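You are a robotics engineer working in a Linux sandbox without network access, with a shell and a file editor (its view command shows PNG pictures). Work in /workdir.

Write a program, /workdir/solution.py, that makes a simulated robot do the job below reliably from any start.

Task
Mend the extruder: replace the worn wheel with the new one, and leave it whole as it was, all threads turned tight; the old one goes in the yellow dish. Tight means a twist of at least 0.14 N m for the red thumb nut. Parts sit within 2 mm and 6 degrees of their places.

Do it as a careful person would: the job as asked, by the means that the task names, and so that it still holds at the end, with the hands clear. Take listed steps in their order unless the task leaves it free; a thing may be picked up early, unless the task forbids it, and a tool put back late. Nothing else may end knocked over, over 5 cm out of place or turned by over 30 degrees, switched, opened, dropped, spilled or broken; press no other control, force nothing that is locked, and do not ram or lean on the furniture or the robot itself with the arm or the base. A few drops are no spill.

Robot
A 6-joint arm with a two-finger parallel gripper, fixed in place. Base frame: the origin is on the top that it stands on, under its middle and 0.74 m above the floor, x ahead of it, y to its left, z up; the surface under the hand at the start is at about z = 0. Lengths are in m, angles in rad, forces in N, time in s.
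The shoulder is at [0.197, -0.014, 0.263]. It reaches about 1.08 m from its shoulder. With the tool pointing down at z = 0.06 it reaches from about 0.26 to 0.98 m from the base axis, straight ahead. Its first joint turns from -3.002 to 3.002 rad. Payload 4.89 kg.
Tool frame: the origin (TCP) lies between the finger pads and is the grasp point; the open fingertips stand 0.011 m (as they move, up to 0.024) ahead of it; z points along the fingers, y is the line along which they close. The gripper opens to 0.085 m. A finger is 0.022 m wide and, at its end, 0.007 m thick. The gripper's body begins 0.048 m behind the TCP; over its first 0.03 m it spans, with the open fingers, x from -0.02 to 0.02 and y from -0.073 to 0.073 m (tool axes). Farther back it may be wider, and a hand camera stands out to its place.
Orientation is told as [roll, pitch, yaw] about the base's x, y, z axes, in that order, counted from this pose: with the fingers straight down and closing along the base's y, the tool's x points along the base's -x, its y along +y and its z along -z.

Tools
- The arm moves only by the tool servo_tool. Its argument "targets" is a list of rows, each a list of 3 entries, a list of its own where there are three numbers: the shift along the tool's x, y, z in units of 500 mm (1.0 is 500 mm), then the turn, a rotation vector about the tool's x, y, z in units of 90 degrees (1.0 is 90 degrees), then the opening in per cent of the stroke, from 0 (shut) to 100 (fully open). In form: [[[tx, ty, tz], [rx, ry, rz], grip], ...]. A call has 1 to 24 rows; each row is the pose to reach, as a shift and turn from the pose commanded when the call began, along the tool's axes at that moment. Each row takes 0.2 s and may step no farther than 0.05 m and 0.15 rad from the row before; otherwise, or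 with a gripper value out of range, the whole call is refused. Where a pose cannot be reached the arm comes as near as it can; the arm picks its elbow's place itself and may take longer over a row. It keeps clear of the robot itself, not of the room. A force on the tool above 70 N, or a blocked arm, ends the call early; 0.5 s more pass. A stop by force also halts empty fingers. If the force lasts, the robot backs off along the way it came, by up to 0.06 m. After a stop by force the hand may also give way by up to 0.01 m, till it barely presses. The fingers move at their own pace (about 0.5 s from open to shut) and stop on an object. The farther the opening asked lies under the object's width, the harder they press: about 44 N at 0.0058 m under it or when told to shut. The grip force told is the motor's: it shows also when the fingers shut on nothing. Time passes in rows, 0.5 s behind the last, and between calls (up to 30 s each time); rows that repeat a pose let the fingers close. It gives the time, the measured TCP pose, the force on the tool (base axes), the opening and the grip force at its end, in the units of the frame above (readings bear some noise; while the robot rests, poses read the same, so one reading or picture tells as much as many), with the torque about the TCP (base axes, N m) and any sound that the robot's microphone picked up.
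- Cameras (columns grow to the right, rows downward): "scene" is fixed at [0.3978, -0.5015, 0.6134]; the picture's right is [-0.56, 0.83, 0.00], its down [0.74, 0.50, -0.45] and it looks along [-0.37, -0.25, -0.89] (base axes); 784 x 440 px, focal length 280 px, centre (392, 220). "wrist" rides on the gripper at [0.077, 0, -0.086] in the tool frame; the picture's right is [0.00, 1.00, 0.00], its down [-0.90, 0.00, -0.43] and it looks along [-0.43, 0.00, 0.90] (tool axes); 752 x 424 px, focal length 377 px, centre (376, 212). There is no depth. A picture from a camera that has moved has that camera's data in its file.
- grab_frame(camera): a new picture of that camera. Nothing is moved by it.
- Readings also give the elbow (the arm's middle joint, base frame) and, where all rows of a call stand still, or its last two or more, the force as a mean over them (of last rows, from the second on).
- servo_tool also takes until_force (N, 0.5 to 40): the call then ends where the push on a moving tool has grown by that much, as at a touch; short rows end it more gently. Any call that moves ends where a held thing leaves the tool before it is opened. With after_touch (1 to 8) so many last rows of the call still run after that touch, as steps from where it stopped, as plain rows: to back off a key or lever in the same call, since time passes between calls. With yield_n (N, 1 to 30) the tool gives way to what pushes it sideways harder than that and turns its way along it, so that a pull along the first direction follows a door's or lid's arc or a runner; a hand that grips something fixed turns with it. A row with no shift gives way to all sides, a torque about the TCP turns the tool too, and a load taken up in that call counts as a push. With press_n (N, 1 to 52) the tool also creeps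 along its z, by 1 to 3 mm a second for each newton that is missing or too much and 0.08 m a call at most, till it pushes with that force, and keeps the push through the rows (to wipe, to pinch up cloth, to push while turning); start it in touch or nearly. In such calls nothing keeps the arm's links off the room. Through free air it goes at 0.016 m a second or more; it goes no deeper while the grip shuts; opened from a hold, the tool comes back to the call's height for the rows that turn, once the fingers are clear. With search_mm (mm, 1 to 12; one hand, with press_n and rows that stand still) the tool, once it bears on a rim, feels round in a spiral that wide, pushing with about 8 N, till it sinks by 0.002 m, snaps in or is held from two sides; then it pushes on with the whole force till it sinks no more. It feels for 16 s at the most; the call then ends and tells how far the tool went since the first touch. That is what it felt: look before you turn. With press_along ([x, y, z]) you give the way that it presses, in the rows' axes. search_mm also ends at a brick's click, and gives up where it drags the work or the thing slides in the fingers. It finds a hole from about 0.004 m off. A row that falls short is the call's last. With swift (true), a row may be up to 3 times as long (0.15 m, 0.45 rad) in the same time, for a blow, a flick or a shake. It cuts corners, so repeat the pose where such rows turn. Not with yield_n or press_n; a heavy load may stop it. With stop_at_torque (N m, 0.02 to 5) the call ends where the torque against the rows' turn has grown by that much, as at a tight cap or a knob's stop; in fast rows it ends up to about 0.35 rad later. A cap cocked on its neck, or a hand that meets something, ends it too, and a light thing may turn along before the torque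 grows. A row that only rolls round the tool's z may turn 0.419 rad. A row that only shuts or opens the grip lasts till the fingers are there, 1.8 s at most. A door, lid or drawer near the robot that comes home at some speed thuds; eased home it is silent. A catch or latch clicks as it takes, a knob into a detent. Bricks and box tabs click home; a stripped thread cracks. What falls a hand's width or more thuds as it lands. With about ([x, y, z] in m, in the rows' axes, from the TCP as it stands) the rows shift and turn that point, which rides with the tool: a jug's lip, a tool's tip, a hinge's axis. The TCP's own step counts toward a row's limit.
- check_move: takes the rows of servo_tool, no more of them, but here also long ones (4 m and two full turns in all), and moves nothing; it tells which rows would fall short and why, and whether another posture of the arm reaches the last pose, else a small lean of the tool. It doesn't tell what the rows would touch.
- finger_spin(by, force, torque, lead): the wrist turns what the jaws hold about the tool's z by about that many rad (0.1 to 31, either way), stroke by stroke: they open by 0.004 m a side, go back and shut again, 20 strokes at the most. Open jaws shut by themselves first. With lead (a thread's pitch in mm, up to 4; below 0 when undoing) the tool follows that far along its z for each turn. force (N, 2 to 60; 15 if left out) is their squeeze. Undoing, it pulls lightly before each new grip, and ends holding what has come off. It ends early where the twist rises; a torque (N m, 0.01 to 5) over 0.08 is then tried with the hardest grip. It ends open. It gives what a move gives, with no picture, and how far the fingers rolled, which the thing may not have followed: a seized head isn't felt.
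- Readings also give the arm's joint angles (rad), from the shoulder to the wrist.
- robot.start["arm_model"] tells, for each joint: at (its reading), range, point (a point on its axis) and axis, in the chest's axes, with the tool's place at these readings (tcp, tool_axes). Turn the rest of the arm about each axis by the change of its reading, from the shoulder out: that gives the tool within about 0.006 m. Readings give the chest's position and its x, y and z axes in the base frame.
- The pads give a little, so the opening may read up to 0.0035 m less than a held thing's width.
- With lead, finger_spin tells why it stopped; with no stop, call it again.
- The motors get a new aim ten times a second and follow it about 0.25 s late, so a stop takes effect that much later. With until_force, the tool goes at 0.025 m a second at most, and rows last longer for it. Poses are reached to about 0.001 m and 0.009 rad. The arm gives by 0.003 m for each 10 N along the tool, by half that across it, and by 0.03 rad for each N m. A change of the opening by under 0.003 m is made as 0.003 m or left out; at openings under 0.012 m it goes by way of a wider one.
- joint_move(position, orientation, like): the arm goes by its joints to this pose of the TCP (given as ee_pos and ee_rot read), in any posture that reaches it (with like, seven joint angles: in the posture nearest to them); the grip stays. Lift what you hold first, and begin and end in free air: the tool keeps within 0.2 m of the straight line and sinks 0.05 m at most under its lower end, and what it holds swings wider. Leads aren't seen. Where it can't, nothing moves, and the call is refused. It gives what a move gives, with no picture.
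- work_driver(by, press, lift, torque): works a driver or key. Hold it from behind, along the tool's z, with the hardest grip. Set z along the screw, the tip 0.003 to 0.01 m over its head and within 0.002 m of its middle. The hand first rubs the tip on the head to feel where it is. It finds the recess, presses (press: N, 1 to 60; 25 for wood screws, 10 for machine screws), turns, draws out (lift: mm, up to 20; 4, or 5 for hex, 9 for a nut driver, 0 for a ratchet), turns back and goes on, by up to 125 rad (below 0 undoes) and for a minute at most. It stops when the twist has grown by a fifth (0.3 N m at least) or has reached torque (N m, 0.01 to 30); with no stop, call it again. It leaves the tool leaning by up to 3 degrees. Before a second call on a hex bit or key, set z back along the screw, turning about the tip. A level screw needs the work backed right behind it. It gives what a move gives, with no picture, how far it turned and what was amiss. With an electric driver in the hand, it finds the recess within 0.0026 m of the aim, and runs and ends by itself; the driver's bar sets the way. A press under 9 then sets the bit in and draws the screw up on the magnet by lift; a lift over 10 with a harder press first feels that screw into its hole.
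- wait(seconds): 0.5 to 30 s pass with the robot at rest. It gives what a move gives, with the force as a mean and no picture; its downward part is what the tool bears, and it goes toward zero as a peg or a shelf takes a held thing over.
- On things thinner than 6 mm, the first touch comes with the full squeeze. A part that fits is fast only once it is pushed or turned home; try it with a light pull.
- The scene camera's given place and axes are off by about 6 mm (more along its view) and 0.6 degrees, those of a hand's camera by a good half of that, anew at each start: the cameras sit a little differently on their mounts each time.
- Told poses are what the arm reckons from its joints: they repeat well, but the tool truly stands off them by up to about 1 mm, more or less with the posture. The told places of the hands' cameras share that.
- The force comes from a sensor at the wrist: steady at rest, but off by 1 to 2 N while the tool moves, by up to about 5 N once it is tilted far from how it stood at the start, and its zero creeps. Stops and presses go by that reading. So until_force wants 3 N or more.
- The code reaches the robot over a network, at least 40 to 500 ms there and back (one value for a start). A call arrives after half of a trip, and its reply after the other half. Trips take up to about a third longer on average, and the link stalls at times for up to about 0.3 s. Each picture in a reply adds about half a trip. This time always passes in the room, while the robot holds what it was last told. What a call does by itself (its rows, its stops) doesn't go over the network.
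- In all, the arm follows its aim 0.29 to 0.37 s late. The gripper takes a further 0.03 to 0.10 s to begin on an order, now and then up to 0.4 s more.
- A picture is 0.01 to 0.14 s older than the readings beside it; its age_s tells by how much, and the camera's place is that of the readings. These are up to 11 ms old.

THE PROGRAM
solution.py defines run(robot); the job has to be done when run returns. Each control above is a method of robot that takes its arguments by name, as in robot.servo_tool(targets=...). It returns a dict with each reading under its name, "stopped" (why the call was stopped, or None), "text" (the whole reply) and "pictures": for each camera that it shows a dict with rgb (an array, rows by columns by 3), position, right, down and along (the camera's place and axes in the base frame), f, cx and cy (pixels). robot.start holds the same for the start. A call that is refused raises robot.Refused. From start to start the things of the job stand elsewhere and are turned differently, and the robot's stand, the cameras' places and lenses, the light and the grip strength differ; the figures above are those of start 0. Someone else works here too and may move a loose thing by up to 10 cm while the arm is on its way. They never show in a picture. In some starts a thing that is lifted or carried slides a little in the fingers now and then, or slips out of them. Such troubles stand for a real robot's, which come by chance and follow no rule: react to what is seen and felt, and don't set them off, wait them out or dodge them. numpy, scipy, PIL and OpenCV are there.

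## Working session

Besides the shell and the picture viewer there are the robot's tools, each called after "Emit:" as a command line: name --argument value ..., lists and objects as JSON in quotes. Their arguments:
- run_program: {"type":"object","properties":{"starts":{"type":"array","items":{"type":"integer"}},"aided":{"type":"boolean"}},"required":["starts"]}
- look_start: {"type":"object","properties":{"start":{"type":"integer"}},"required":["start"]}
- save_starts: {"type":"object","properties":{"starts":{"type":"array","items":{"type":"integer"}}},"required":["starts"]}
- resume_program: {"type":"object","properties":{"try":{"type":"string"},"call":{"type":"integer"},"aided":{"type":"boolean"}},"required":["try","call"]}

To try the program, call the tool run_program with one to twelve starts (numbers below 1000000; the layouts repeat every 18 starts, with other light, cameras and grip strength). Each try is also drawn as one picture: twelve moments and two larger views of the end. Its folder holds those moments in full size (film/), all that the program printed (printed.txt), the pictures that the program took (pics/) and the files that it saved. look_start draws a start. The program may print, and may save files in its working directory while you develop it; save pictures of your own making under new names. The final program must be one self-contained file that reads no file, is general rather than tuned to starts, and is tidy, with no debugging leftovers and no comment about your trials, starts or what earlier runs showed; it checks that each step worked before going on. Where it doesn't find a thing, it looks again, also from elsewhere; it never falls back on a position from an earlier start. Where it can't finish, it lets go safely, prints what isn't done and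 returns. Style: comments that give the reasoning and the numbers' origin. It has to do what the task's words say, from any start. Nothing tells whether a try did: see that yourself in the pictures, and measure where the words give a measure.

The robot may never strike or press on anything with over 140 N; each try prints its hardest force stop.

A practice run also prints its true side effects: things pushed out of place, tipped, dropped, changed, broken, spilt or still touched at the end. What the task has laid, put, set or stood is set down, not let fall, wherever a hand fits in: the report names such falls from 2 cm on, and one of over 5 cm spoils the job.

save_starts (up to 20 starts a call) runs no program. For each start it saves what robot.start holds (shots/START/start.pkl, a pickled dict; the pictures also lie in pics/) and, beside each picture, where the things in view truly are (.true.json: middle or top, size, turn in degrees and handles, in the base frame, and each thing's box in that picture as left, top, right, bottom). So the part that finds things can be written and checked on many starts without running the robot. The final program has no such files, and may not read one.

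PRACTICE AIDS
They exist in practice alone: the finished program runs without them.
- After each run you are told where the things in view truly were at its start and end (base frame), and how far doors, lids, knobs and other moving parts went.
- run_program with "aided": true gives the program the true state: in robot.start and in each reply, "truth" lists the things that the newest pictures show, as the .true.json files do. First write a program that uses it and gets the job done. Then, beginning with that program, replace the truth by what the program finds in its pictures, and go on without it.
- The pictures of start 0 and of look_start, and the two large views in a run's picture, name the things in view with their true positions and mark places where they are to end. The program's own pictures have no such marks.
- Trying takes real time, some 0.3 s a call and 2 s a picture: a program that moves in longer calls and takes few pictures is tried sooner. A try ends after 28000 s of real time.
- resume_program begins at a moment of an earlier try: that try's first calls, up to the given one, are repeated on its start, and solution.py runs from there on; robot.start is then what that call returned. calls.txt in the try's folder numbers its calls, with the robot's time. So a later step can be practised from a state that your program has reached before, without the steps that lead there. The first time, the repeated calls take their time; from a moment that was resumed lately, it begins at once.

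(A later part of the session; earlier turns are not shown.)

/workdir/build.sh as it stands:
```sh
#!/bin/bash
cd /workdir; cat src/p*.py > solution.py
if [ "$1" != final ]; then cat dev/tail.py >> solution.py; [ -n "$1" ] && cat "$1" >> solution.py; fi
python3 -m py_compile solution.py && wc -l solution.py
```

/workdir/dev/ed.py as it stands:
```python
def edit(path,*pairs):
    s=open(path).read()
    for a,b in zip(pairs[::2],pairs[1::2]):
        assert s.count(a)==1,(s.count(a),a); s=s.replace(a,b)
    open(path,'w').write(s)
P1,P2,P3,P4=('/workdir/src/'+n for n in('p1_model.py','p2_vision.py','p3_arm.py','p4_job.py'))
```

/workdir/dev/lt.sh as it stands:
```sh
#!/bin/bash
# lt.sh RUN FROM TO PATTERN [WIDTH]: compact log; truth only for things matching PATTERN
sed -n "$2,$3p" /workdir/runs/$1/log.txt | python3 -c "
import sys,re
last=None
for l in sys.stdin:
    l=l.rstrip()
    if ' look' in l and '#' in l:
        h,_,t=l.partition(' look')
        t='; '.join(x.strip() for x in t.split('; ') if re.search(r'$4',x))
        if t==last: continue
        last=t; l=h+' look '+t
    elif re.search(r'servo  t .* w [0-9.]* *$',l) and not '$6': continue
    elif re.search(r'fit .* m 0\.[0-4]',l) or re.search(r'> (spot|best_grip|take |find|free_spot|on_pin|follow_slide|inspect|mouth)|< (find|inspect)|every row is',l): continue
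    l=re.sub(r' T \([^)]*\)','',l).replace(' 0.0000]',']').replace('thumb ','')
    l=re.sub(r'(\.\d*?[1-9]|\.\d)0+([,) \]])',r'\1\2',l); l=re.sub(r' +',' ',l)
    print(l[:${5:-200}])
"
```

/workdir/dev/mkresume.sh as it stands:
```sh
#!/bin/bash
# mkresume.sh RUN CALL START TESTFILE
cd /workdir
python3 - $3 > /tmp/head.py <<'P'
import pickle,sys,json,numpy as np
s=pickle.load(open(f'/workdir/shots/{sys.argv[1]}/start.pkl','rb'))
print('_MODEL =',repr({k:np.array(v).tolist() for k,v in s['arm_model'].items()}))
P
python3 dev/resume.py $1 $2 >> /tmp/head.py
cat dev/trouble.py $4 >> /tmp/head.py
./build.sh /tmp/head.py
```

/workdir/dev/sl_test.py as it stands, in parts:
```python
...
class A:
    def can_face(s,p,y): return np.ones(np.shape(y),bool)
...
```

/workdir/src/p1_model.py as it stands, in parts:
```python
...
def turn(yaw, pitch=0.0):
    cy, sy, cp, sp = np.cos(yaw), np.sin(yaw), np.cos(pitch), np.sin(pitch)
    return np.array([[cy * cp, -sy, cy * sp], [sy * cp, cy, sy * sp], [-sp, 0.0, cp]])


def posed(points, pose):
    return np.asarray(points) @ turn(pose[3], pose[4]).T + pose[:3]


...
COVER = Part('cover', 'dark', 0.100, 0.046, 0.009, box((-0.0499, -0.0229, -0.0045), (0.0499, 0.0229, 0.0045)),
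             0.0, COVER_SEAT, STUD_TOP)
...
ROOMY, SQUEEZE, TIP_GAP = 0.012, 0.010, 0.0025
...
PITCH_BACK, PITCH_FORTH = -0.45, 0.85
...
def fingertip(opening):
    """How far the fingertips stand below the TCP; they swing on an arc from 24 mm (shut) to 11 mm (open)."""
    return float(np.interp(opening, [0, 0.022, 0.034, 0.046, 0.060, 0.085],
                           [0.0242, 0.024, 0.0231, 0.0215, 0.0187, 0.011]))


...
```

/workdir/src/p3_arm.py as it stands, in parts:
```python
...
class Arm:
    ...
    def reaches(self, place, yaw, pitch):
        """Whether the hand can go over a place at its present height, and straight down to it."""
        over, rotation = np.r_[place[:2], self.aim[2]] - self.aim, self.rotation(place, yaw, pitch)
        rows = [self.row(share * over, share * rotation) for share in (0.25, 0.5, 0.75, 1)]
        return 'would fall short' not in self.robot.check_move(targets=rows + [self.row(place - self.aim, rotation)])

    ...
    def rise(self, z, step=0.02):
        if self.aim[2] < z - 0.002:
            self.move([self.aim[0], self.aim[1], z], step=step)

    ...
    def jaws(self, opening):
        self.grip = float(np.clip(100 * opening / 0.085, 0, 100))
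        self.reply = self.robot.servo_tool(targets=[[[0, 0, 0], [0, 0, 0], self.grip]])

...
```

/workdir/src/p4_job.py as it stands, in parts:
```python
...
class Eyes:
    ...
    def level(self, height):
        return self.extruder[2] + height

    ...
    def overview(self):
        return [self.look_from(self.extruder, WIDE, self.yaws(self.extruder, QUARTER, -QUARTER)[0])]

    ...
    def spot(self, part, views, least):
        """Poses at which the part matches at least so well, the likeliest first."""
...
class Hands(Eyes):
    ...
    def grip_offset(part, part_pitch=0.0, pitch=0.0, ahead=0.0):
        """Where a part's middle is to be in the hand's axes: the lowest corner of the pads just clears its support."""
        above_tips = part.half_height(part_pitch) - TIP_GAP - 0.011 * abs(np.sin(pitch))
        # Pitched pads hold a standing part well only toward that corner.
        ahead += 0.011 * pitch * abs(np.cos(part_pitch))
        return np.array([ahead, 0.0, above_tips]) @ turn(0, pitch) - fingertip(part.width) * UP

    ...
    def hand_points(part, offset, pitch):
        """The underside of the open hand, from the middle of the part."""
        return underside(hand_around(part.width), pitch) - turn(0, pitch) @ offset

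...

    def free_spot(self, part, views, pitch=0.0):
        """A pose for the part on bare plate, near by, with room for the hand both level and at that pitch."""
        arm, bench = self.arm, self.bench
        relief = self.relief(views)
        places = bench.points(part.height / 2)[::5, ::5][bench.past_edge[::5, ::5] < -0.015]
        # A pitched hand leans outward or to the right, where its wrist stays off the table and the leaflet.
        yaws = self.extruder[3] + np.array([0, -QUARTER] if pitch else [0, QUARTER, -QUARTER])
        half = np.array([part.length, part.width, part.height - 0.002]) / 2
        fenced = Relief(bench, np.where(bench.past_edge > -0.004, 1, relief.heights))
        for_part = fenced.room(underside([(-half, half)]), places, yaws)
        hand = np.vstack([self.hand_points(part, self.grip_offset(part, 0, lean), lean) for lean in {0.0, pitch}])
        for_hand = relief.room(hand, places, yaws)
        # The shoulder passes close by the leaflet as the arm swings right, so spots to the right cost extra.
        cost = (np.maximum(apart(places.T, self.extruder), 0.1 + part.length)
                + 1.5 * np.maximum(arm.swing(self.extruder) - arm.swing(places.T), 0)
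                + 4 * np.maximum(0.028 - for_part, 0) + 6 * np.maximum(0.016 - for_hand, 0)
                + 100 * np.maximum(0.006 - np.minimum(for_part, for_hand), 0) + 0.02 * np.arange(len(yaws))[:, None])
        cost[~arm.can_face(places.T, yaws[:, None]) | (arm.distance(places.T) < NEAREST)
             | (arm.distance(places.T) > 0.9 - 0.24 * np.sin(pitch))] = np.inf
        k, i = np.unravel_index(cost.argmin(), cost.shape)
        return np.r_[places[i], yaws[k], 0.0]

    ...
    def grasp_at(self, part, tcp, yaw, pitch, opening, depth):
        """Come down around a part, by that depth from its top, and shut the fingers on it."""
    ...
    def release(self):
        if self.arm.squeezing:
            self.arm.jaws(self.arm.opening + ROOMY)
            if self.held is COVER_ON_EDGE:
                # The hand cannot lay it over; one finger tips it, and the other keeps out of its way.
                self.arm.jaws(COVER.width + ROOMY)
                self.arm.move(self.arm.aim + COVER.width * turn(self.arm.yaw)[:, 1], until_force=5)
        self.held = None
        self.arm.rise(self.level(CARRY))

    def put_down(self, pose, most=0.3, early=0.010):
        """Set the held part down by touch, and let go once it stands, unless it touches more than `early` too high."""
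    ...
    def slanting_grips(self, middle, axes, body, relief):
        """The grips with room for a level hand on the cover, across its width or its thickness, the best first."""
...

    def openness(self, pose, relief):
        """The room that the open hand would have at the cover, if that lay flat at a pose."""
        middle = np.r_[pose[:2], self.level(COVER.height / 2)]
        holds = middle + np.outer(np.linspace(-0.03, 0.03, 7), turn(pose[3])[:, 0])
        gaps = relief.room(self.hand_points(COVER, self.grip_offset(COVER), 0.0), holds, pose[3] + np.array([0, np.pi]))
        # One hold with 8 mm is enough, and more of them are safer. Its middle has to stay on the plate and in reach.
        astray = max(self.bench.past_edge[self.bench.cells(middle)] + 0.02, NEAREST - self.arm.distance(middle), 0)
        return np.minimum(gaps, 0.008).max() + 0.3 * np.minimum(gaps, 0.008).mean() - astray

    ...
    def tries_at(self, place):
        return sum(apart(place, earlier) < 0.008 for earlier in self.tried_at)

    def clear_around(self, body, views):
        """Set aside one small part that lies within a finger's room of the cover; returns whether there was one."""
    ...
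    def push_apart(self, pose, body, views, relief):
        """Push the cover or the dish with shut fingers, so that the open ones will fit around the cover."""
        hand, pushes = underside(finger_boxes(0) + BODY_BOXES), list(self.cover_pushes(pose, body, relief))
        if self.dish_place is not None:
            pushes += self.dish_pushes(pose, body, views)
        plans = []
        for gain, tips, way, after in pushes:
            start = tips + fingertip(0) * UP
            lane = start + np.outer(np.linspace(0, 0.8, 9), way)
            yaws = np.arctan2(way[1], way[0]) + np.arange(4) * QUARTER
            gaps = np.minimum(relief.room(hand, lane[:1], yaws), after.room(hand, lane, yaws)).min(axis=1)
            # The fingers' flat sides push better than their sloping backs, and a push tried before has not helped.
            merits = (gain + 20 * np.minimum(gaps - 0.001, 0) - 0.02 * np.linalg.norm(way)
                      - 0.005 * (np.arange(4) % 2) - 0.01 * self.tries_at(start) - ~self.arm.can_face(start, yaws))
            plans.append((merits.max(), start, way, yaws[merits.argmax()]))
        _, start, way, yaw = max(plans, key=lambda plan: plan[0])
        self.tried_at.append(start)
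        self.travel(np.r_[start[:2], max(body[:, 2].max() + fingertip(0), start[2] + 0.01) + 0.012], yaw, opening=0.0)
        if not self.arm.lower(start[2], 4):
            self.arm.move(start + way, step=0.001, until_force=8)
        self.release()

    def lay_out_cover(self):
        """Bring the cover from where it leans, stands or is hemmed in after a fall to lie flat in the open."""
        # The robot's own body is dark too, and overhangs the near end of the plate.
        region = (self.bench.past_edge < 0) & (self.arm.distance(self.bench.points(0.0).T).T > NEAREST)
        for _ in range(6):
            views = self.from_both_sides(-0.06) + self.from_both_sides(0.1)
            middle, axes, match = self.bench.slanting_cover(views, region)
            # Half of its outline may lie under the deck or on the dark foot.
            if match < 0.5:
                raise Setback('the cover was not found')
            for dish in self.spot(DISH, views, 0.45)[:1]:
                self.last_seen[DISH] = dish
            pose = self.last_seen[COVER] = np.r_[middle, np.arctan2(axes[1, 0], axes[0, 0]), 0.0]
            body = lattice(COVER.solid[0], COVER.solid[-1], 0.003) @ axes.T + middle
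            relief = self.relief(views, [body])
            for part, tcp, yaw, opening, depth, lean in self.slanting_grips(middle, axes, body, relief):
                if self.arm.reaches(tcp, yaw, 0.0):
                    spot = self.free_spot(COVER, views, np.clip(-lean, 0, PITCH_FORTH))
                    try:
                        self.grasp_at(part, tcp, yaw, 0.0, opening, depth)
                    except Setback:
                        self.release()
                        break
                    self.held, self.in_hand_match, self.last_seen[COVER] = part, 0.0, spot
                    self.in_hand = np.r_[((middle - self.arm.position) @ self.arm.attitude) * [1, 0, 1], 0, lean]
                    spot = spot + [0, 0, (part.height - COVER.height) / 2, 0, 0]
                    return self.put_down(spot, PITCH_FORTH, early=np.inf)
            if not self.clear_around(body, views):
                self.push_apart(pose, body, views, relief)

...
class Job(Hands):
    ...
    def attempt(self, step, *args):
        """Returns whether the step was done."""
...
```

```bash
cd /workdir; python3 - <<'E'
exec(open('/workdir/dev/ed.py').read())
edit(P4,'''            merits = (gain + 20 * np.minimum(gaps - 0.001, 0) - 0.02 * np.linalg.norm(way) - ~self.arm.can_face(start, yaws)
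                      - 0.005 * (np.arange(4) % 2) - 0.01 * self.tries_at(start))
''','''            merits = (gain + 20 * np.minimum(gaps - 0.001, 0) - 0.02 * np.linalg.norm(way)
                      - 0.005 * (np.arange(4) % 2) - 0.01 * self.tries_at(start) - ~self.arm.can_face(start, yaws))
''')
E
awk 'length>120{print FILENAME": "FNR": "length}' src/*.py; grep -n "^ *#5[0-3] " runs/029_start9/log.txt | cut -c1-60; grep "^ *#5[0-3] look" runs/029_start9/log.txt | grep -o "r cover[^;]*" | head -2
cat > dev/f12.py <<'E'
@_test
def run(job):
    print(job.attempt(_repark, job, COVER))
    job.overview()
E
python3 -c "
import pickle; print([n for n in sorted(pickle.load(open('/workdir/runs/029_start9/state.pk','rb'))) if 40<n<60])"; dev/mkresume.sh 029_start9 51 9 dev/f12.py
```

```text
107:   #50 servo  t 783.7000 (0.5230, 0.1690, 0.3096) (-0.00
108:   #51 look w wheel [0.385, 0.045, 0.017] y18.0 t0; r co
109:   #52 servo  t 788.5000 (0.5230, 0.1690, 0.3094) (-0.00
110:   #53 look w wheel [0.385, 0.045, 0.017] y18.0 t0; r co
r cover [0.515, 0.242, 0.032] y12.0 t90
r cover [0.515, 0.242, 0.032] y12.0 t90
[42, 45, 48, 51, 53]
1637 solution.py
```

Emit:
resume_program --try "029_start9" --call 182 --aided true

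```text
start 9: the program ran to its end; ended at 1002 s after 85 calls; force stops 0; side effects: none; picture: runs/044_start9/film.png
truly, at the start (base frame, m): new wheel middle [0.385, 0.045, 0.017], turned 18.0 degrees; extruder cover middle [0.523, 0.17, 0.087], turned 45.0 degrees; red thumb nut middle [0.496, 0.143, 0.098], turned 45.0 degrees; red thumb nut middle [0.55, 0.197, 0.098], turned 45.0 degrees; feed scrap top [0.612, 0.294, 0.013], turned 45.0 degrees; extruder middle [0.523, 0.17, 0.056], turned 45.0 degrees; repair jig plate middle [0.513, 0.18, 0.01], turned 45.0 degrees; yellow dish middle [0.612, 0.294, 0.02], turned 45.0 degrees
truly, at the end (base frame, m): new wheel middle [0.385, 0.045, 0.017], turned 18.0 degrees; extruder cover middle [0.721, 0.325, 0.014], turned 136.0 degrees; red thumb nut middle [0.643, 0.205, 0.016], turned -47.0 degrees; red thumb nut middle [0.396, 0.156, 0.016], turned 41.0 degrees; worn wheel middle [0.584, 0.314, 0.021], turned 57.0 degrees; feed scrap top [0.587, 0.313, 0.013], turned 56.0 degrees; extruder middle [0.523, 0.169, 0.056], turned 45.0 degrees; repair jig plate middle [0.513, 0.18, 0.01], turned 45.0 degrees; yellow dish middle [0.587, 0.313, 0.02], turned 56.0 degrees; extruder leaflet middle [0.303, 0.361, 0.133], turned 39.0 degrees
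True
```

```bash
cd /workdir && dev/lt.sh 044_start9 1 9000 'cover' 170 all | grep -A22 "> grasp_at" | grep -v "fit \|spot" | head -34 | cut -c1-150; grep -m1 -o "ow dish[^;]*" runs/044_start9/log.txt
```

```text
 > grasp_at cover [0.4754 0.2338 0.048] 0.2053 0.0 0.0211 0.0309
 #45 servo t 916.8 (0.4756, 0.2332, 0.1468) (0.0, -0.002, 0.206) F (0.7, -0.4, 0.3) w 0.0211
 #46 servo t 918.4 (0.4748, 0.2341, 0.0906) (0.0, 0.0, 0.208) F (0.5, -0.6, 0.3) w 0.0207
 #47 servo t 919.9 (0.4756, 0.2332, 0.091) (0.0, -0.002, 0.208) F (0.5, -0.7, 0.4) w 0.0211
 #48 servo t 921.6 (0.4756, 0.2332, 0.091) (0.0, -0.002, 0.208) F (0.2, -0.4, 0.4) w 0.0211
 #49 servo t 923.1 (0.4756, 0.2332, 0.091) (0.0, -0.002, 0.208) F (0.3, -0.4, 0.6) w 0.0211
 #50 servo t 924.7 (0.4755, 0.2348, 0.0909) (0.0, -0.002, 0.199) F (0.4, -0.4, 0.3) w 0.0211
 #51 servo {'until_force': 5} t 928.8 (0.4754, 0.2342, 0.0479) (0.0, 0.0, 0.199) F (0.5, -0.4, 0.4) w 0.0207
 #52 servo t 930.2 (0.4755, 0.2342, 0.048) (0.0, -0.002, 0.199) F (0.4, -0.2, 0.4) w 0.0094
 > put_down [0.72 0.2838 0.0326 0.7923] 0.8500
 #53 servo t 933.3 (0.4753, 0.2347, 0.1567) (0.0, -0.002, 0.199) F (0.8, -0.1, -0.6) w 0.0094
 #54 servo t 936.2 (0.6923, 0.2553, 0.1557) (0.002, 0.002, 0.792) F (0.4, -0.3, -0.1) w 0.0094
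 #55 servo t 938.0 (0.6923, 0.2555, 0.0783) (0.002, 0.002, 0.792) F (0.2, 0.0, -0.1) w 0.0094
 #56 look r cover [0.72, 0.283, 0.062] y46.0 t90
 < follow_slide True
 in_hand [0.0398 -0.0 -0.0162 0.0 0.0002] 0.0000
 #57 servo t 940.0 (0.6918, 0.2551, 0.0704) (0.002, 0.002, 0.792) F (-0.1, -0.3, -0.3) w 0.0094
 #58 servo {'until_force': 4} t 943.8 (0.6922, 0.2555, 0.0483) (0.002, 0.002, 0.792) F (0.4, 0.1, 1.0) w 0.0094 STOP touch
 #59 servo t 945.3 (0.6922, 0.2555, 0.0483) (0.002, 0.002, 0.792) F (0.4, -0.1, 0.1) w 0.0211
 #60 servo t 946.8 (0.6922, 0.2555, 0.0483) (0.002, 0.002, 0.792) F (0.5, -0.2, 0.3) w 0.0585
 #61 servo {'until_force': 5} t 949.7 (0.6594, 0.2874, 0.0482) (0.002, 0.0, 0.792) F (1.2, -0.7, 0.2) w 0.0585
 #62 servo t 951.7 (0.6591, 0.2873, 0.1463) (0.002, 0.0, 0.792) F (0.0, -0.1, -0.5) w 0.0585
 #63 servo t 953.8 (0.7203, 0.2841, 0.1599) (0.002, 0.002, 0.792) F (-0.8, -0.1, 0.1) w 0.0850
--
 > grasp_at cover [0.6998 0.3038 0.0336] 0.7897 0.0 0.058 0.0090
 #68 servo t 965.0 (0.6996, 0.3041, 0.1464) (0.002, -0.002, 0.789) F (0.8, -0.5, 0.7) w 0.0585
 #69 servo t 966.7 (0.6999, 0.3034, 0.0548) (0.002, -0.002, 0.787) F (0.1, -0.4, 0.7) w 0.0585
 #70 servo t 968.2 (0.6996, 0.3034, 0.0549) (0.0, -0.002, 0.787) F (0.2, -0.4, 0.7) w 0.0585
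 #71 servo {'until_force': 5} t 971.0 (0.6999, 0.3032, 0.0337) (0.0, -0.002, 0.787) F (0.4, -0.2, 0.3) w 0.0585
 #72 servo t 972.5 (0.6999, 0.3032, 0.0338) (0.002, -0.002, 0.787) F (0.4, -0.3, 0.4) w 0.0460
 in_hand [0.0003 0.0001 -0.0197 0.0] 0.8993
#74 servo t 975.5 (0.6999, 0.3039, 0.1467) (0.0, 0.005, 0.787) F (0.2, -0.4, -1.0) w 0.0460
#75 servo t 979.6 (0.5229, 0.1696, 0.309) (0.003, 0.002, 2.367) F (0.5, 0.2, -0.3) w 0.0460
#76 look r cover [0.524, 0.169, 0.289] y136.0 t180
ow dish [0.612, 0.294, 0.02] y45.0 t0
```

```bash
cd /workdir && dev/lt.sh 044_start9 1 9000 'dish' 170 all | grep -v "fit \|spot" | grep -A9 "> push_apart" | cut -c1-150 | head -24; grep -o "ow dish[^;]*" runs/044_start9/log.txt | uniq; grep "fit yellow" runs/044_start9/log.txt | awk '$NF>0.4' | head -5
```

```text
ow dish [0.612, 0.294, 0.02] y45.0 t0
ow dish [0.587, 0.313, 0.02] y56.0 t0
      fit yellow [0.6108 0.2942 0.0161 0.7787 0.0000] m 0.5840
```

```bash
cd /workdir && dev/lt.sh 044_start9 1 9000 'dish|cover' 200 all | grep -v "fit \|spot" | sed -n '/#6[0-9] /p' | cut -c1-150 | head; dev/lt.sh 044_start9 1 9000 'cover' 200 | grep "free_spot\|put_down"; grep -n "look" runs/044_start9/log.txt | grep -m1 "0.587, 0.313" | cut -c1-20
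```

```text
 #60 servo t 946.8 (0.6922, 0.2555, 0.0483) (0.002, 0.002, 0.792) F (0.5, -0.2, 0.3) w 0.0585
 #61 servo {'until_force': 5} t 949.7 (0.6594, 0.2874, 0.0482) (0.002, 0.0, 0.792) F (1.2, -0.7, 0.2) w 0.0585
 #62 servo t 951.7 (0.6591, 0.2873, 0.1463) (0.002, 0.0, 0.792) F (0.0, -0.1, -0.5) w 0.0585
 #63 servo t 953.8 (0.7203, 0.2841, 0.1599) (0.002, 0.002, 0.792) F (-0.8, -0.1, 0.1) w 0.0850
 #64 look r cover [0.7, 0.303, 0.014] y45.0 t180; ow dish [0.587, 0.313, 0.02] y56.0 t0
 #65 servo t 958.8 (0.7202, 0.2842, 0.1598) (0.001, -0.004, -0.778) F (0.3, -0.2, 0.1) w 0.0850
 #68 servo t 965.0 (0.6996, 0.3041, 0.1464) (0.002, -0.002, 0.789) F (0.8, -0.5, 0.7) w 0.0585
 #69 servo t 966.7 (0.6999, 0.3034, 0.0548) (0.002, -0.002, 0.787) F (0.1, -0.4, 0.7) w 0.0585
 < free_spot [0.72 0.2838 0.0141 0.7923]
 > put_down [0.72 0.2838 0.0326 0.7923] 0.8500
< free_spot [0.7197 0.3262 0.0141 2.3631]
> put_down [0.7197 0.3262 0.0141 2.3631]
117:  #64 look w whe
```

```bash
cd /workdir && python3 - <<'E'
exec(open('/workdir/dev/ed.py').read())
edit(P4,'''                # The hand cannot lay it over; one finger tips it, and the other keeps out of its way.
                self.arm.jaws(COVER.width + ROOMY)
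''','''                # The hand cannot lay it over; one finger tips it by its top, and the other keeps out of its way.
                self.arm.rise(self.level(COVER.width - 0.010) + fingertip(COVER.width + ROOMY))
                self.arm.jaws(COVER.width + ROOMY)
''','''    def free_spot(self, part, views, pitch=0.0):''','''    def free_spot(self, part, views, pitch=0.0, ahead=0.0):''',
'''        hand = np.vstack([self.hand_points(part, self.grip_offset(part, 0, lean), lean) for lean in {0.0, pitch}])
''','''        hand = np.vstack([self.hand_points(part, self.grip_offset(part, 0, lean, shift), lean)
                          for lean, shift in {(0.0, 0.0), (pitch, ahead)}])
''','''                    spot = self.free_spot(COVER, views, np.clip(-lean, 0, PITCH_FORTH))
''','''                    spot = self.free_spot(COVER, views, np.clip(-lean, 0, PITCH_FORTH), (middle - tcp) @ turn(yaw)[:, 0])
''','''                    spot = spot + [0, 0, (part.height - COVER.height) / 2, 0, 0]
                    return self.put_down(spot, PITCH_FORTH, early=np.inf)
''','''                    # On edge, it is stood beside the spot that it is then tipped onto.
                    beside = np.array([0, -1, 1]) * (part.height - COVER.height) / 2
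                    return self.put_down(np.r_[posed(beside, spot), spot[3:]], PITCH_FORTH, early=np.inf)
''')
E
grep -n "def lay_out_cover" -A36 src/p4_job.py
```

```text
562:    def lay_out_cover(self):
563-        """Bring the cover from where it leans, stands or is hemmed in after a fall to lie flat in the open."""
564-        # The robot's own body is dark too, and overhangs the near end of the plate.
565-        region = (self.bench.past_edge < 0) & (self.arm.distance(self.bench.points(0.0).T).T > NEAREST)
566-        for _ in range(6):
567-            views = self.from_both_sides(-0.06) + self.from_both_sides(0.1)
568-            middle, axes, match = self.bench.slanting_cover(views, region)
569-            # Half of its outline may lie under the deck or on the dark foot.
570-            if match < 0.5:
571-                raise Setback('the cover was not found')
572-            for dish in self.spot(DISH, views, 0.45)[:1]:
573-                self.last_seen[DISH] = dish
574-            pose = self.last_seen[COVER] = np.r_[middle, np.arctan2(axes[1, 0], axes[0, 0]), 0.0]
575-            body = lattice(COVER.solid[0], COVER.solid[-1], 0.003) @ axes.T + middle
576-            relief = self.relief(views, [body])
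577-            for part, tcp, yaw, opening, depth, lean in self.slanting_grips(middle, axes, body, relief):
578-                if self.arm.reaches(tcp, yaw, 0.0):
579-                    spot = self.free_spot(COVER, views, np.clip(-lean, 0, PITCH_FORTH), (middle - tcp) @ turn(yaw)[:, 0])
580-                    try:
581-                        self.grasp_at(part, tcp, yaw, 0.0, opening, depth)
582-                    except Setback:
583-                        self.release()
584-                        break
585-                    self.held, self.in_hand_match, self.last_seen[COVER] = part, 0.0, spot
586-                    self.in_hand = np.r_[((middle - self.arm.position) @ self.arm.attitude) * [1, 0, 1], 0, lean]
587-                    # On edge, it is stood beside the spot that it is then tipped onto.
588-                    beside = np.array([0, -1, 1]) * (part.height - COVER.height) / 2
589-                    return self.put_down(np.r_[posed(beside, spot), spot[3:]], PITCH_FORTH, early=np.inf)
590-            if not self.clear_around(body, views):
591-                self.push_apart(pose, body, views, relief)
592-
593-    def find(self, part):
594-        """As the eyes find it; a cover that lies flat nowhere is laid out first."""
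595-        try:
596-            return super().find(part)
597-        except Setback:
598-            if part is not COVER:
```

```bash
cd /workdir && python3 - <<'E'
exec(open('/workdir/dev/ed.py').read())
s=open(P4).read(); i=s.index("            for part, tcp, yaw, opening, depth, lean in self.slanting_grips(middle, axes, body, relief):"); j=s.index("            if not self.clear_around(body, views):")
s=s[:i]+'''            if self.lift_cover_out(middle, self.slanting_grips(middle, axes, body, relief), views):
                return
'''+s[j:]
open(P4,'w').write(s)
edit(P4,'''    def openness(self, pose, relief):''','''    def lift_cover_out(self, middle, grips, views):
        """Take the cover by the first grip in reach and lay it on a free spot; returns whether it got hold of it."""
        for part, tcp, yaw, opening, depth, lean in grips:
            if self.arm.reaches(tcp, yaw, 0.0):
                spot = self.free_spot(COVER, views, np.clip(-lean, 0, PITCH_FORTH), (middle - tcp) @ turn(yaw)[:, 0])
                try:
                    self.grasp_at(part, tcp, yaw, 0.0, opening, depth)
                except Setback:
                    self.release()
                    return False
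                self.held, self.in_hand_match, self.last_seen[COVER] = part, 0.0, spot
                self.in_hand = np.r_[((middle - self.arm.position) @ self.arm.attitude) * [1, 0, 1], 0, lean]
                # On edge, it is stood beside the spot that it is then tipped onto.
                beside = np.array([0, -1, 1]) * (part.height - COVER.height) / 2
                self.put_down(np.r_[posed(beside, spot), spot[3:]], PITCH_FORTH, early=np.inf)
                return True
        return False

    def openness(self, pose, relief):''')
E
awk 'length>120{print FILENAME": "FNR": "length}' src/*.py; dev/mkresume.sh 029_start9 51 9 dev/f12.py
```

```text
1647 solution.py
```

Emit:
resume_program --try "029_start9" --call 182 --aided true

```text
start 9: the program ran to its end; ended at 1009 s after 87 calls; force stops 0; side effects: none; picture: runs/045_start9/film.png
truly, at the start (base frame, m): new wheel middle [0.385, 0.045, 0.017], turned 18.0 degrees; extruder cover middle [0.523, 0.17, 0.087], turned 45.0 degrees; red thumb nut middle [0.496, 0.143, 0.098], turned 45.0 degrees; red thumb nut middle [0.55, 0.197, 0.098], turned 45.0 degrees; feed scrap top [0.612, 0.294, 0.013], turned 45.0 degrees; extruder middle [0.523, 0.17, 0.056], turned 45.0 degrees; repair jig plate middle [0.513, 0.18, 0.01], turned 45.0 degrees; yellow dish middle [0.612, 0.294, 0.02], turned 45.0 degrees
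truly, at the end (base frame, m): new wheel middle [0.385, 0.045, 0.017], turned 18.0 degrees; extruder cover middle [0.72, 0.326, 0.014], turned 135.0 degrees; red thumb nut middle [0.643, 0.205, 0.016], turned -47.0 degrees; red thumb nut middle [0.396, 0.156, 0.016], turned 41.0 degrees; worn wheel middle [0.611, 0.293, 0.021], turned 45.0 degrees; feed scrap top [0.612, 0.294, 0.013], turned 45.0 degrees; extruder middle [0.523, 0.169, 0.056], turned 45.0 degrees; repair jig plate middle [0.513, 0.18, 0.01], turned 45.0 degrees; yellow dish middle [0.612, 0.294, 0.02], turned 45.0 degrees; extruder leaflet middle [0.303, 0.361, 0.133], turned 39.0 degrees
True
```

```bash
cd /workdir && cp -r src old/src_v5 && ./build.sh
```

```text
1605 solution.py
```

Emit:
run_program --starts '[62,63,64,65,67,68,69,70,71,73,75,84]'

```text
start 62: the program ran to its end; ended at 1252 s after 293 calls; force stops 0; side effects: none; picture: runs/046_start62/film.png
truly, at the start (base frame, m): new wheel middle [0.545, 0.233, 0.017], turned -13.0 degrees; extruder cover middle [0.559, 0.134, 0.087], turned 45.0 degrees; red thumb nut middle [0.532, 0.108, 0.098], turned 45.0 degrees; red thumb nut middle [0.585, 0.161, 0.098], turned 45.0 degrees; feed scrap top [0.647, 0.258, 0.013], turned 45.0 degrees
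truly, at the end (base frame, m): extruder cover middle [0.56, 0.134, 0.087], turned 44.0 degrees; red thumb nut middle [0.532, 0.108, 0.098], turned 3.0 degrees; red thumb nut middle [0.586, 0.161, 0.098], turned -77.0 degrees; worn wheel middle [0.647, 0.258, 0.021], turned 45.0 degrees; feed scrap top [0.647, 0.258, 0.013], turned 45.0 degrees; extruder leaflet middle [0.421, 0.389, 0.133], turned 48.0 degrees
Setback: a part slipped out of the fingers.
Setback: a part slipped out of the fingers.
Done: the new wheel is in, the cover is on, both nuts are tight and the worn wheel is in the dish.

start 63: the program ran to its end; ended at 1133 s after 268 calls; force stops 0; side effects: none; picture: runs/046_start63/film.png
truly, at the start (base frame, m): new wheel middle [0.385, 0.045, 0.017], turned 18.0 degrees; extruder cover middle [0.523, 0.17, 0.087], turned 45.0 degrees; red thumb nut middle [0.496, 0.143, 0.098], turned 45.0 degrees; red thumb nut middle [0.55, 0.197, 0.098], turned 45.0 degrees; feed scrap top [0.612, 0.294, 0.013], turned 45.0 degrees; extruder leaflet middle [0.303, 0.361, 0.133], turned 39.0 degrees; extruder middle [0.523, 0.17, 0.056], turned 45.0 degrees; repair jig plate middle [0.513, 0.18, 0.01], turned 45.0 degrees; yellow dish middle [0.612, 0.294, 0.02], turned 45.0 degrees
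truly, at the end (base frame, m): worn wheel middle [0.612, 0.294, 0.021], turned 45.0 degrees; feed scrap top [0.612, 0.294, 0.013], turned 45.0 degrees; extruder leaflet middle [0.303, 0.361, 0.133], turned 39.0 degrees
Done: the new wheel is in, the cover is on, both nuts are tight and the worn wheel is in the dish.

start 64: the program ran to its end; ended at 1500 s after 499 calls; force stops 0; side effects: none; picture: runs/046_start64/film.png
truly, at the start (base frame, m): new wheel middle [0.52, 0.209, 0.017], turned -135.0 degrees; extruder cover middle [0.523, 0.099, 0.087], turned 45.0 degrees; red thumb nut middle [0.496, 0.072, 0.098], turned 45.0 degrees; red thumb nut middle [0.55, 0.126, 0.098], turned 45.0 degrees; feed scrap top [0.612, 0.223, 0.013], turned 45.0 degrees; yellow dish middle [0.612, 0.223, 0.02], turned 45.0 degrees; extruder middle [0.523, 0.099, 0.056], turned 45.0 degrees; extruder leaflet middle [0.308, 0.27, 0.133], turned 50.0 degrees; repair jig plate middle [0.513, 0.11, 0.01], turned 45.0 degrees
truly, at the end (base frame, m): new wheel middle [0.522, 0.099, 0.073], turned -66.0 degrees; extruder cover middle [0.549, 0.126, 0.088], turned 58.0 degrees; red thumb nut middle [0.692, 0.184, 0.016], turned -45.0 degrees; red thumb nut middle [0.643, 0.134, 0.016], turned -48.0 degrees; worn wheel middle [0.625, 0.236, 0.021], turned 45.0 degrees; feed scrap top [0.628, 0.239, 0.013], turned 46.0 degrees; extruder leaflet middle [0.367, 0.3, 0.133], turned 51.0 degrees; yellow dish middle [0.628, 0.239, 0.02], turned 46.0 degrees
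Setback: a part slipped out of the fingers.
Setback: a part slipped out of the fingers.
Setback: the cover was not found.
Setback: the cover was not found.
Setback: the cover was not found.
Setback: the cover was not found.
Setback: the cover was not found.
Setback: the cover was not found.
Setback: the cover was not found.
Not done: fit the cover; screw on the near nut; screw on the far nut; try the near nut again, now that the cover has settled; see that the worn wheel is still in the dish.

start 65: the program ran to its end; ended at 1146 s after 272 calls; force stops 0; side effects: none; picture: runs/046_start65/film.png
truly, at the start (base frame, m): new wheel middle [0.4, 0.141, 0.017], turned 160.0 degrees; extruder cover middle [0.559, 0.134, 0.087], turned 45.0 degrees; red thumb nut middle [0.532, 0.108, 0.098], turned 45.0 degrees; red thumb nut middle [0.585, 0.161, 0.098], turned 45.0 degrees; worn wheel middle [0.559, 0.134, 0.073], turned 45.0 degrees; feed scrap top [0.647, 0.258, 0.013], turned 45.0 degrees; extruder leaflet middle [0.414, 0.38, 0.133], turned 42.0 degrees
truly, at the end (base frame, m): extruder cover middle [0.558, 0.134, 0.087], turned 46.0 degrees; red thumb nut middle [0.532, 0.107, 0.098], turned 20.0 degrees; worn wheel middle [0.647, 0.258, 0.021], turned 47.0 degrees; feed scrap top [0.647, 0.258, 0.013], turned 45.0 degrees; extruder leaflet middle [0.414, 0.38, 0.133], turned 42.0 degrees
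Done: the new wheel is in, the cover is on, both nuts are tight and the worn wheel is in the dish.

start 67: the program ran to its end; ended at 1242 s after 266 calls; force stops 0; side effects: none; picture: runs/046_start67/film.png
truly, at the start (base frame, m): new wheel middle [0.432, 0.114, 0.017], turned -84.0 degrees; extruder cover middle [0.559, 0.134, 0.087], turned 45.0 degrees; red thumb nut middle [0.532, 0.108, 0.098], turned 45.0 degrees; red thumb nut middle [0.585, 0.161, 0.098], turned 45.0 degrees; feed scrap top [0.647, 0.258, 0.013], turned 45.0 degrees; extruder middle [0.559, 0.134, 0.056], turned 45.0 degrees; repair jig plate middle [0.548, 0.145, 0.01], turned 45.0 degrees; yellow dish middle [0.647, 0.258, 0.02], turned 45.0 degrees; extruder leaflet middle [0.42, 0.367, 0.133], turned 48.0 degrees
truly, at the end (base frame, m): extruder cover middle [0.56, 0.135, 0.087], turned 45.0 degrees; red thumb nut middle [0.532, 0.108, 0.098], turned 14.0 degrees; red thumb nut middle [0.586, 0.161, 0.098], turned -88.0 degrees; worn wheel middle [0.647, 0.258, 0.021], turned 45.0 degrees; feed scrap top [0.647, 0.258, 0.013], turned 45.0 degrees; extruder leaflet middle [0.42, 0.367, 0.133], turned 48.0 degrees
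Done: the new wheel is in, the cover is on, both nuts are tight and the worn wheel is in the dish.

start 68: the program ran to its end; ended at 1715 s after 607 calls; force stops 0; side effects: none; picture: runs/046_start68/film.png
truly, at the start (base frame, m): new wheel middle [0.347, 0.141, 0.017], turned -1.0 degrees; extruder cover middle [0.523, 0.17, 0.087], turned 45.0 degrees; red thumb nut middle [0.496, 0.143, 0.098], turned 45.0 degrees; red thumb nut middle [0.55, 0.197, 0.098], turned 45.0 degrees; feed scrap top [0.612, 0.294, 0.013], turned 45.0 degrees; extruder middle [0.523, 0.17, 0.056], turned 45.0 degrees; repair jig plate middle [0.513, 0.18, 0.01], turned 45.0 degrees
truly, at the end (base frame, m): new wheel middle [0.347, 0.141, 0.017], turned -1.0 degrees; extruder cover middle [0.509, 0.297, 0.014], turned 46.0 degrees; red thumb nut middle [0.396, 0.169, 0.016], turned 44.0 degrees; red thumb nut middle [0.644, 0.205, 0.016], turned -53.0 degrees; worn wheel middle [0.589, 0.296, 0.021], turned 47.0 degrees; feed scrap top [0.611, 0.294, 0.013], turned 45.0 degrees; extruder leaflet middle [0.377, 0.438, 0.133], turned 49.0 degrees; extruder middle [0.522, 0.17, 0.056], turned 45.0 degrees
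Setback: a part slipped out of the fingers.
Setback: the worn wheel is not in the dish.
Setback: the worn wheel is not in the dish.
Setback: a part slipped out of the fingers.
Setback: the worn wheel was not found.
Setback: the worn wheel was not found.
Setback: the worn wheel was not found.
Setback: the worn wheel was not found.
Setback: the worn wheel was not found.
Not done: put the worn wheel in the dish; fit the new wheel; fit the cover; screw on the near nut; screw on the far nut; try the near nut again, now that the cover has settled; see that the worn wheel is still in the dish.

start 69: the program ran to its end; ended at 1145 s after 279 calls; force stops 0; side effects: none; picture: runs/046_start69/film.png
truly, at the start (base frame, m): new wheel middle [0.339, 0.016, 0.017], turned -21.0 degrees; extruder cover middle [0.523, 0.099, 0.087], turned 45.0 degrees; red thumb nut middle [0.496, 0.072, 0.098], turned 45.0 degrees; red thumb nut middle [0.55, 0.126, 0.098], turned 45.0 degrees; feed scrap top [0.596, 0.211, 0.013], turned -125.0 degrees; extruder leaflet middle [0.332, 0.343, 0.133], turned 43.0 degrees; yellow dish middle [0.596, 0.211, 0.02], turned -125.0 degrees; extruder middle [0.523, 0.099, 0.056], turned 45.0 degrees; repair jig plate middle [0.513, 0.11, 0.01], turned 45.0 degrees
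truly, at the end (base frame, m): extruder cover middle [0.523, 0.099, 0.087], turned 44.0 degrees; red thumb nut middle [0.496, 0.073, 0.098], turned 17.0 degrees; red thumb nut middle [0.55, 0.125, 0.098], turned 24.0 degrees; worn wheel middle [0.596, 0.212, 0.021], turned 45.0 degrees; feed scrap top [0.596, 0.211, 0.013], turned -125.0 degrees; extruder leaflet middle [0.332, 0.343, 0.133], turned 43.0 degrees
Done: the new wheel is in, the cover is on, both nuts are tight and the worn wheel is in the dish.

start 70: the simulator could not run this start; take another

start 71: the program ran to its end; ended at 1324 s after 359 calls; force stops 0; side effects: none; picture: runs/046_start71/film.png
truly, at the start (base frame, m): new wheel middle [0.421, 0.17, 0.017], turned 143.0 degrees; extruder cover middle [0.559, 0.134, 0.087], turned 45.0 degrees; red thumb nut middle [0.532, 0.107, 0.098], turned 45.0 degrees; red thumb nut middle [0.585, 0.161, 0.098], turned 45.0 degrees; feed scrap top [0.647, 0.258, 0.013], turned 45.0 degrees; yellow dish middle [0.647, 0.258, 0.02], turned 45.0 degrees; extruder middle [0.559, 0.134, 0.056], turned 45.0 degrees; extruder leaflet middle [0.335, 0.301, 0.133], turned 40.0 degrees; repair jig plate middle [0.548, 0.145, 0.01], turned 45.0 degrees
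truly, at the end (base frame, m): worn wheel middle [0.648, 0.258, 0.021], turned 39.0 degrees; feed scrap top [0.647, 0.258, 0.013], turned 45.0 degrees; extruder leaflet middle [0.335, 0.301, 0.133], turned 40.0 degrees
Setback: a part slipped out of the fingers.
Done: the new wheel is in, the cover is on, both nuts are tight and the worn wheel is in the dish.

start 73: the program ran to its end; ended at 1230 s after 309 calls; force stops 0; side effects: none; picture: runs/046_start73/film.png
truly, at the start (base frame, m): new wheel middle [0.322, 0.127, 0.017], turned 165.0 degrees; extruder cover middle [0.453, 0.17, 0.087], turned 45.0 degrees; red thumb nut middle [0.426, 0.143, 0.098], turned 45.0 degrees; red thumb nut middle [0.479, 0.197, 0.098], turned 45.0 degrees; feed scrap top [0.541, 0.294, 0.013], turned 45.0 degrees; extruder middle [0.453, 0.17, 0.056], turned 45.0 degrees; repair jig plate middle [0.442, 0.18, 0.01], turned 45.0 degrees
truly, at the end (base frame, m): extruder cover middle [0.452, 0.17, 0.087], turned 45.0 degrees; red thumb nut middle [0.426, 0.143, 0.098], turned 39.0 degrees; red thumb nut middle [0.479, 0.197, 0.098], turned -11.0 degrees; worn wheel middle [0.541, 0.294, 0.021], turned 44.0 degrees; feed scrap top [0.541, 0.294, 0.013], turned 45.0 degrees; extruder leaflet middle [0.202, 0.334, 0.133], turned 41.0 degrees
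Setback: the fingers missed the far thumb nut.
Done: the new wheel is in, the cover is on, both nuts are tight and the worn wheel is in the dish.

start 75: the program ran to its end; ended at 1200 s after 270 calls; force stops 0; side effects: none; picture: runs/046_start75/film.png
truly, at the start (base frame, m): new wheel middle [0.502, 0.188, 0.017], turned 73.0 degrees; extruder cover middle [0.453, 0.099, 0.087], turned 45.0 degrees; red thumb nut middle [0.426, 0.072, 0.098], turned 45.0 degrees; red thumb nut middle [0.479, 0.126, 0.098], turned 45.0 degrees; feed scrap top [0.365, 0.151, 0.013], turned -44.0 degrees; extruder middle [0.453, 0.099, 0.056], turned 45.0 degrees; repair jig plate middle [0.442, 0.11, 0.01], turned 45.0 degrees; yellow dish middle [0.365, 0.151, 0.02], turned -44.0 degrees; extruder leaflet middle [0.313, 0.364, 0.133], turned 54.0 degrees
truly, at the end (base frame, m): extruder cover middle [0.453, 0.099, 0.087], turned 44.0 degrees; red thumb nut middle [0.425, 0.072, 0.098], turned 47.0 degrees; red thumb nut middle [0.48, 0.125, 0.098], turned 15.0 degrees; worn wheel middle [0.365, 0.152, 0.021], turned 45.0 degrees; feed scrap top [0.365, 0.151, 0.013], turned -44.0 degrees; extruder leaflet middle [0.313, 0.364, 0.133], turned 54.0 degrees
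Setback: a part slipped out of the fingers.
Done: the new wheel is in, the cover is on, both nuts are tight and the worn wheel is in the dish.

start 84: the program ran to its end; ended at 1198 s after 271 calls; force stops 0; side effects: none; picture: runs/046_start84/film.png
truly, at the start (base frame, m): new wheel middle [0.544, 0.191, 0.017], turned -109.0 degrees; extruder cover middle [0.488, 0.134, 0.087], turned 45.0 degrees; red thumb nut middle [0.461, 0.107, 0.098], turned 45.0 degrees; red thumb nut middle [0.515, 0.161, 0.098], turned 45.0 degrees; feed scrap top [0.576, 0.258, 0.013], turned 45.0 degrees; yellow dish middle [0.576, 0.258, 0.02], turned 45.0 degrees; extruder middle [0.488, 0.134, 0.056], turned 45.0 degrees; repair jig plate middle [0.477, 0.145, 0.01], turned 45.0 degrees; extruder leaflet middle [0.28, 0.312, 0.133], turned 44.0 degrees
truly, at the end (base frame, m): extruder cover middle [0.488, 0.135, 0.087], turned 45.0 degrees; red thumb nut middle [0.461, 0.108, 0.098], turned -46.0 degrees; red thumb nut middle [0.515, 0.162, 0.098], turned 26.0 degrees; worn wheel middle [0.576, 0.258, 0.021], turned 46.0 degrees; feed scrap top [0.576, 0.258, 0.013], turned 45.0 degrees; extruder leaflet middle [0.292, 0.319, 0.133], turned 44.0 degrees
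Done: the new wheel is in, the cover is on, both nuts are tight and the worn wheel is in the dish.
```

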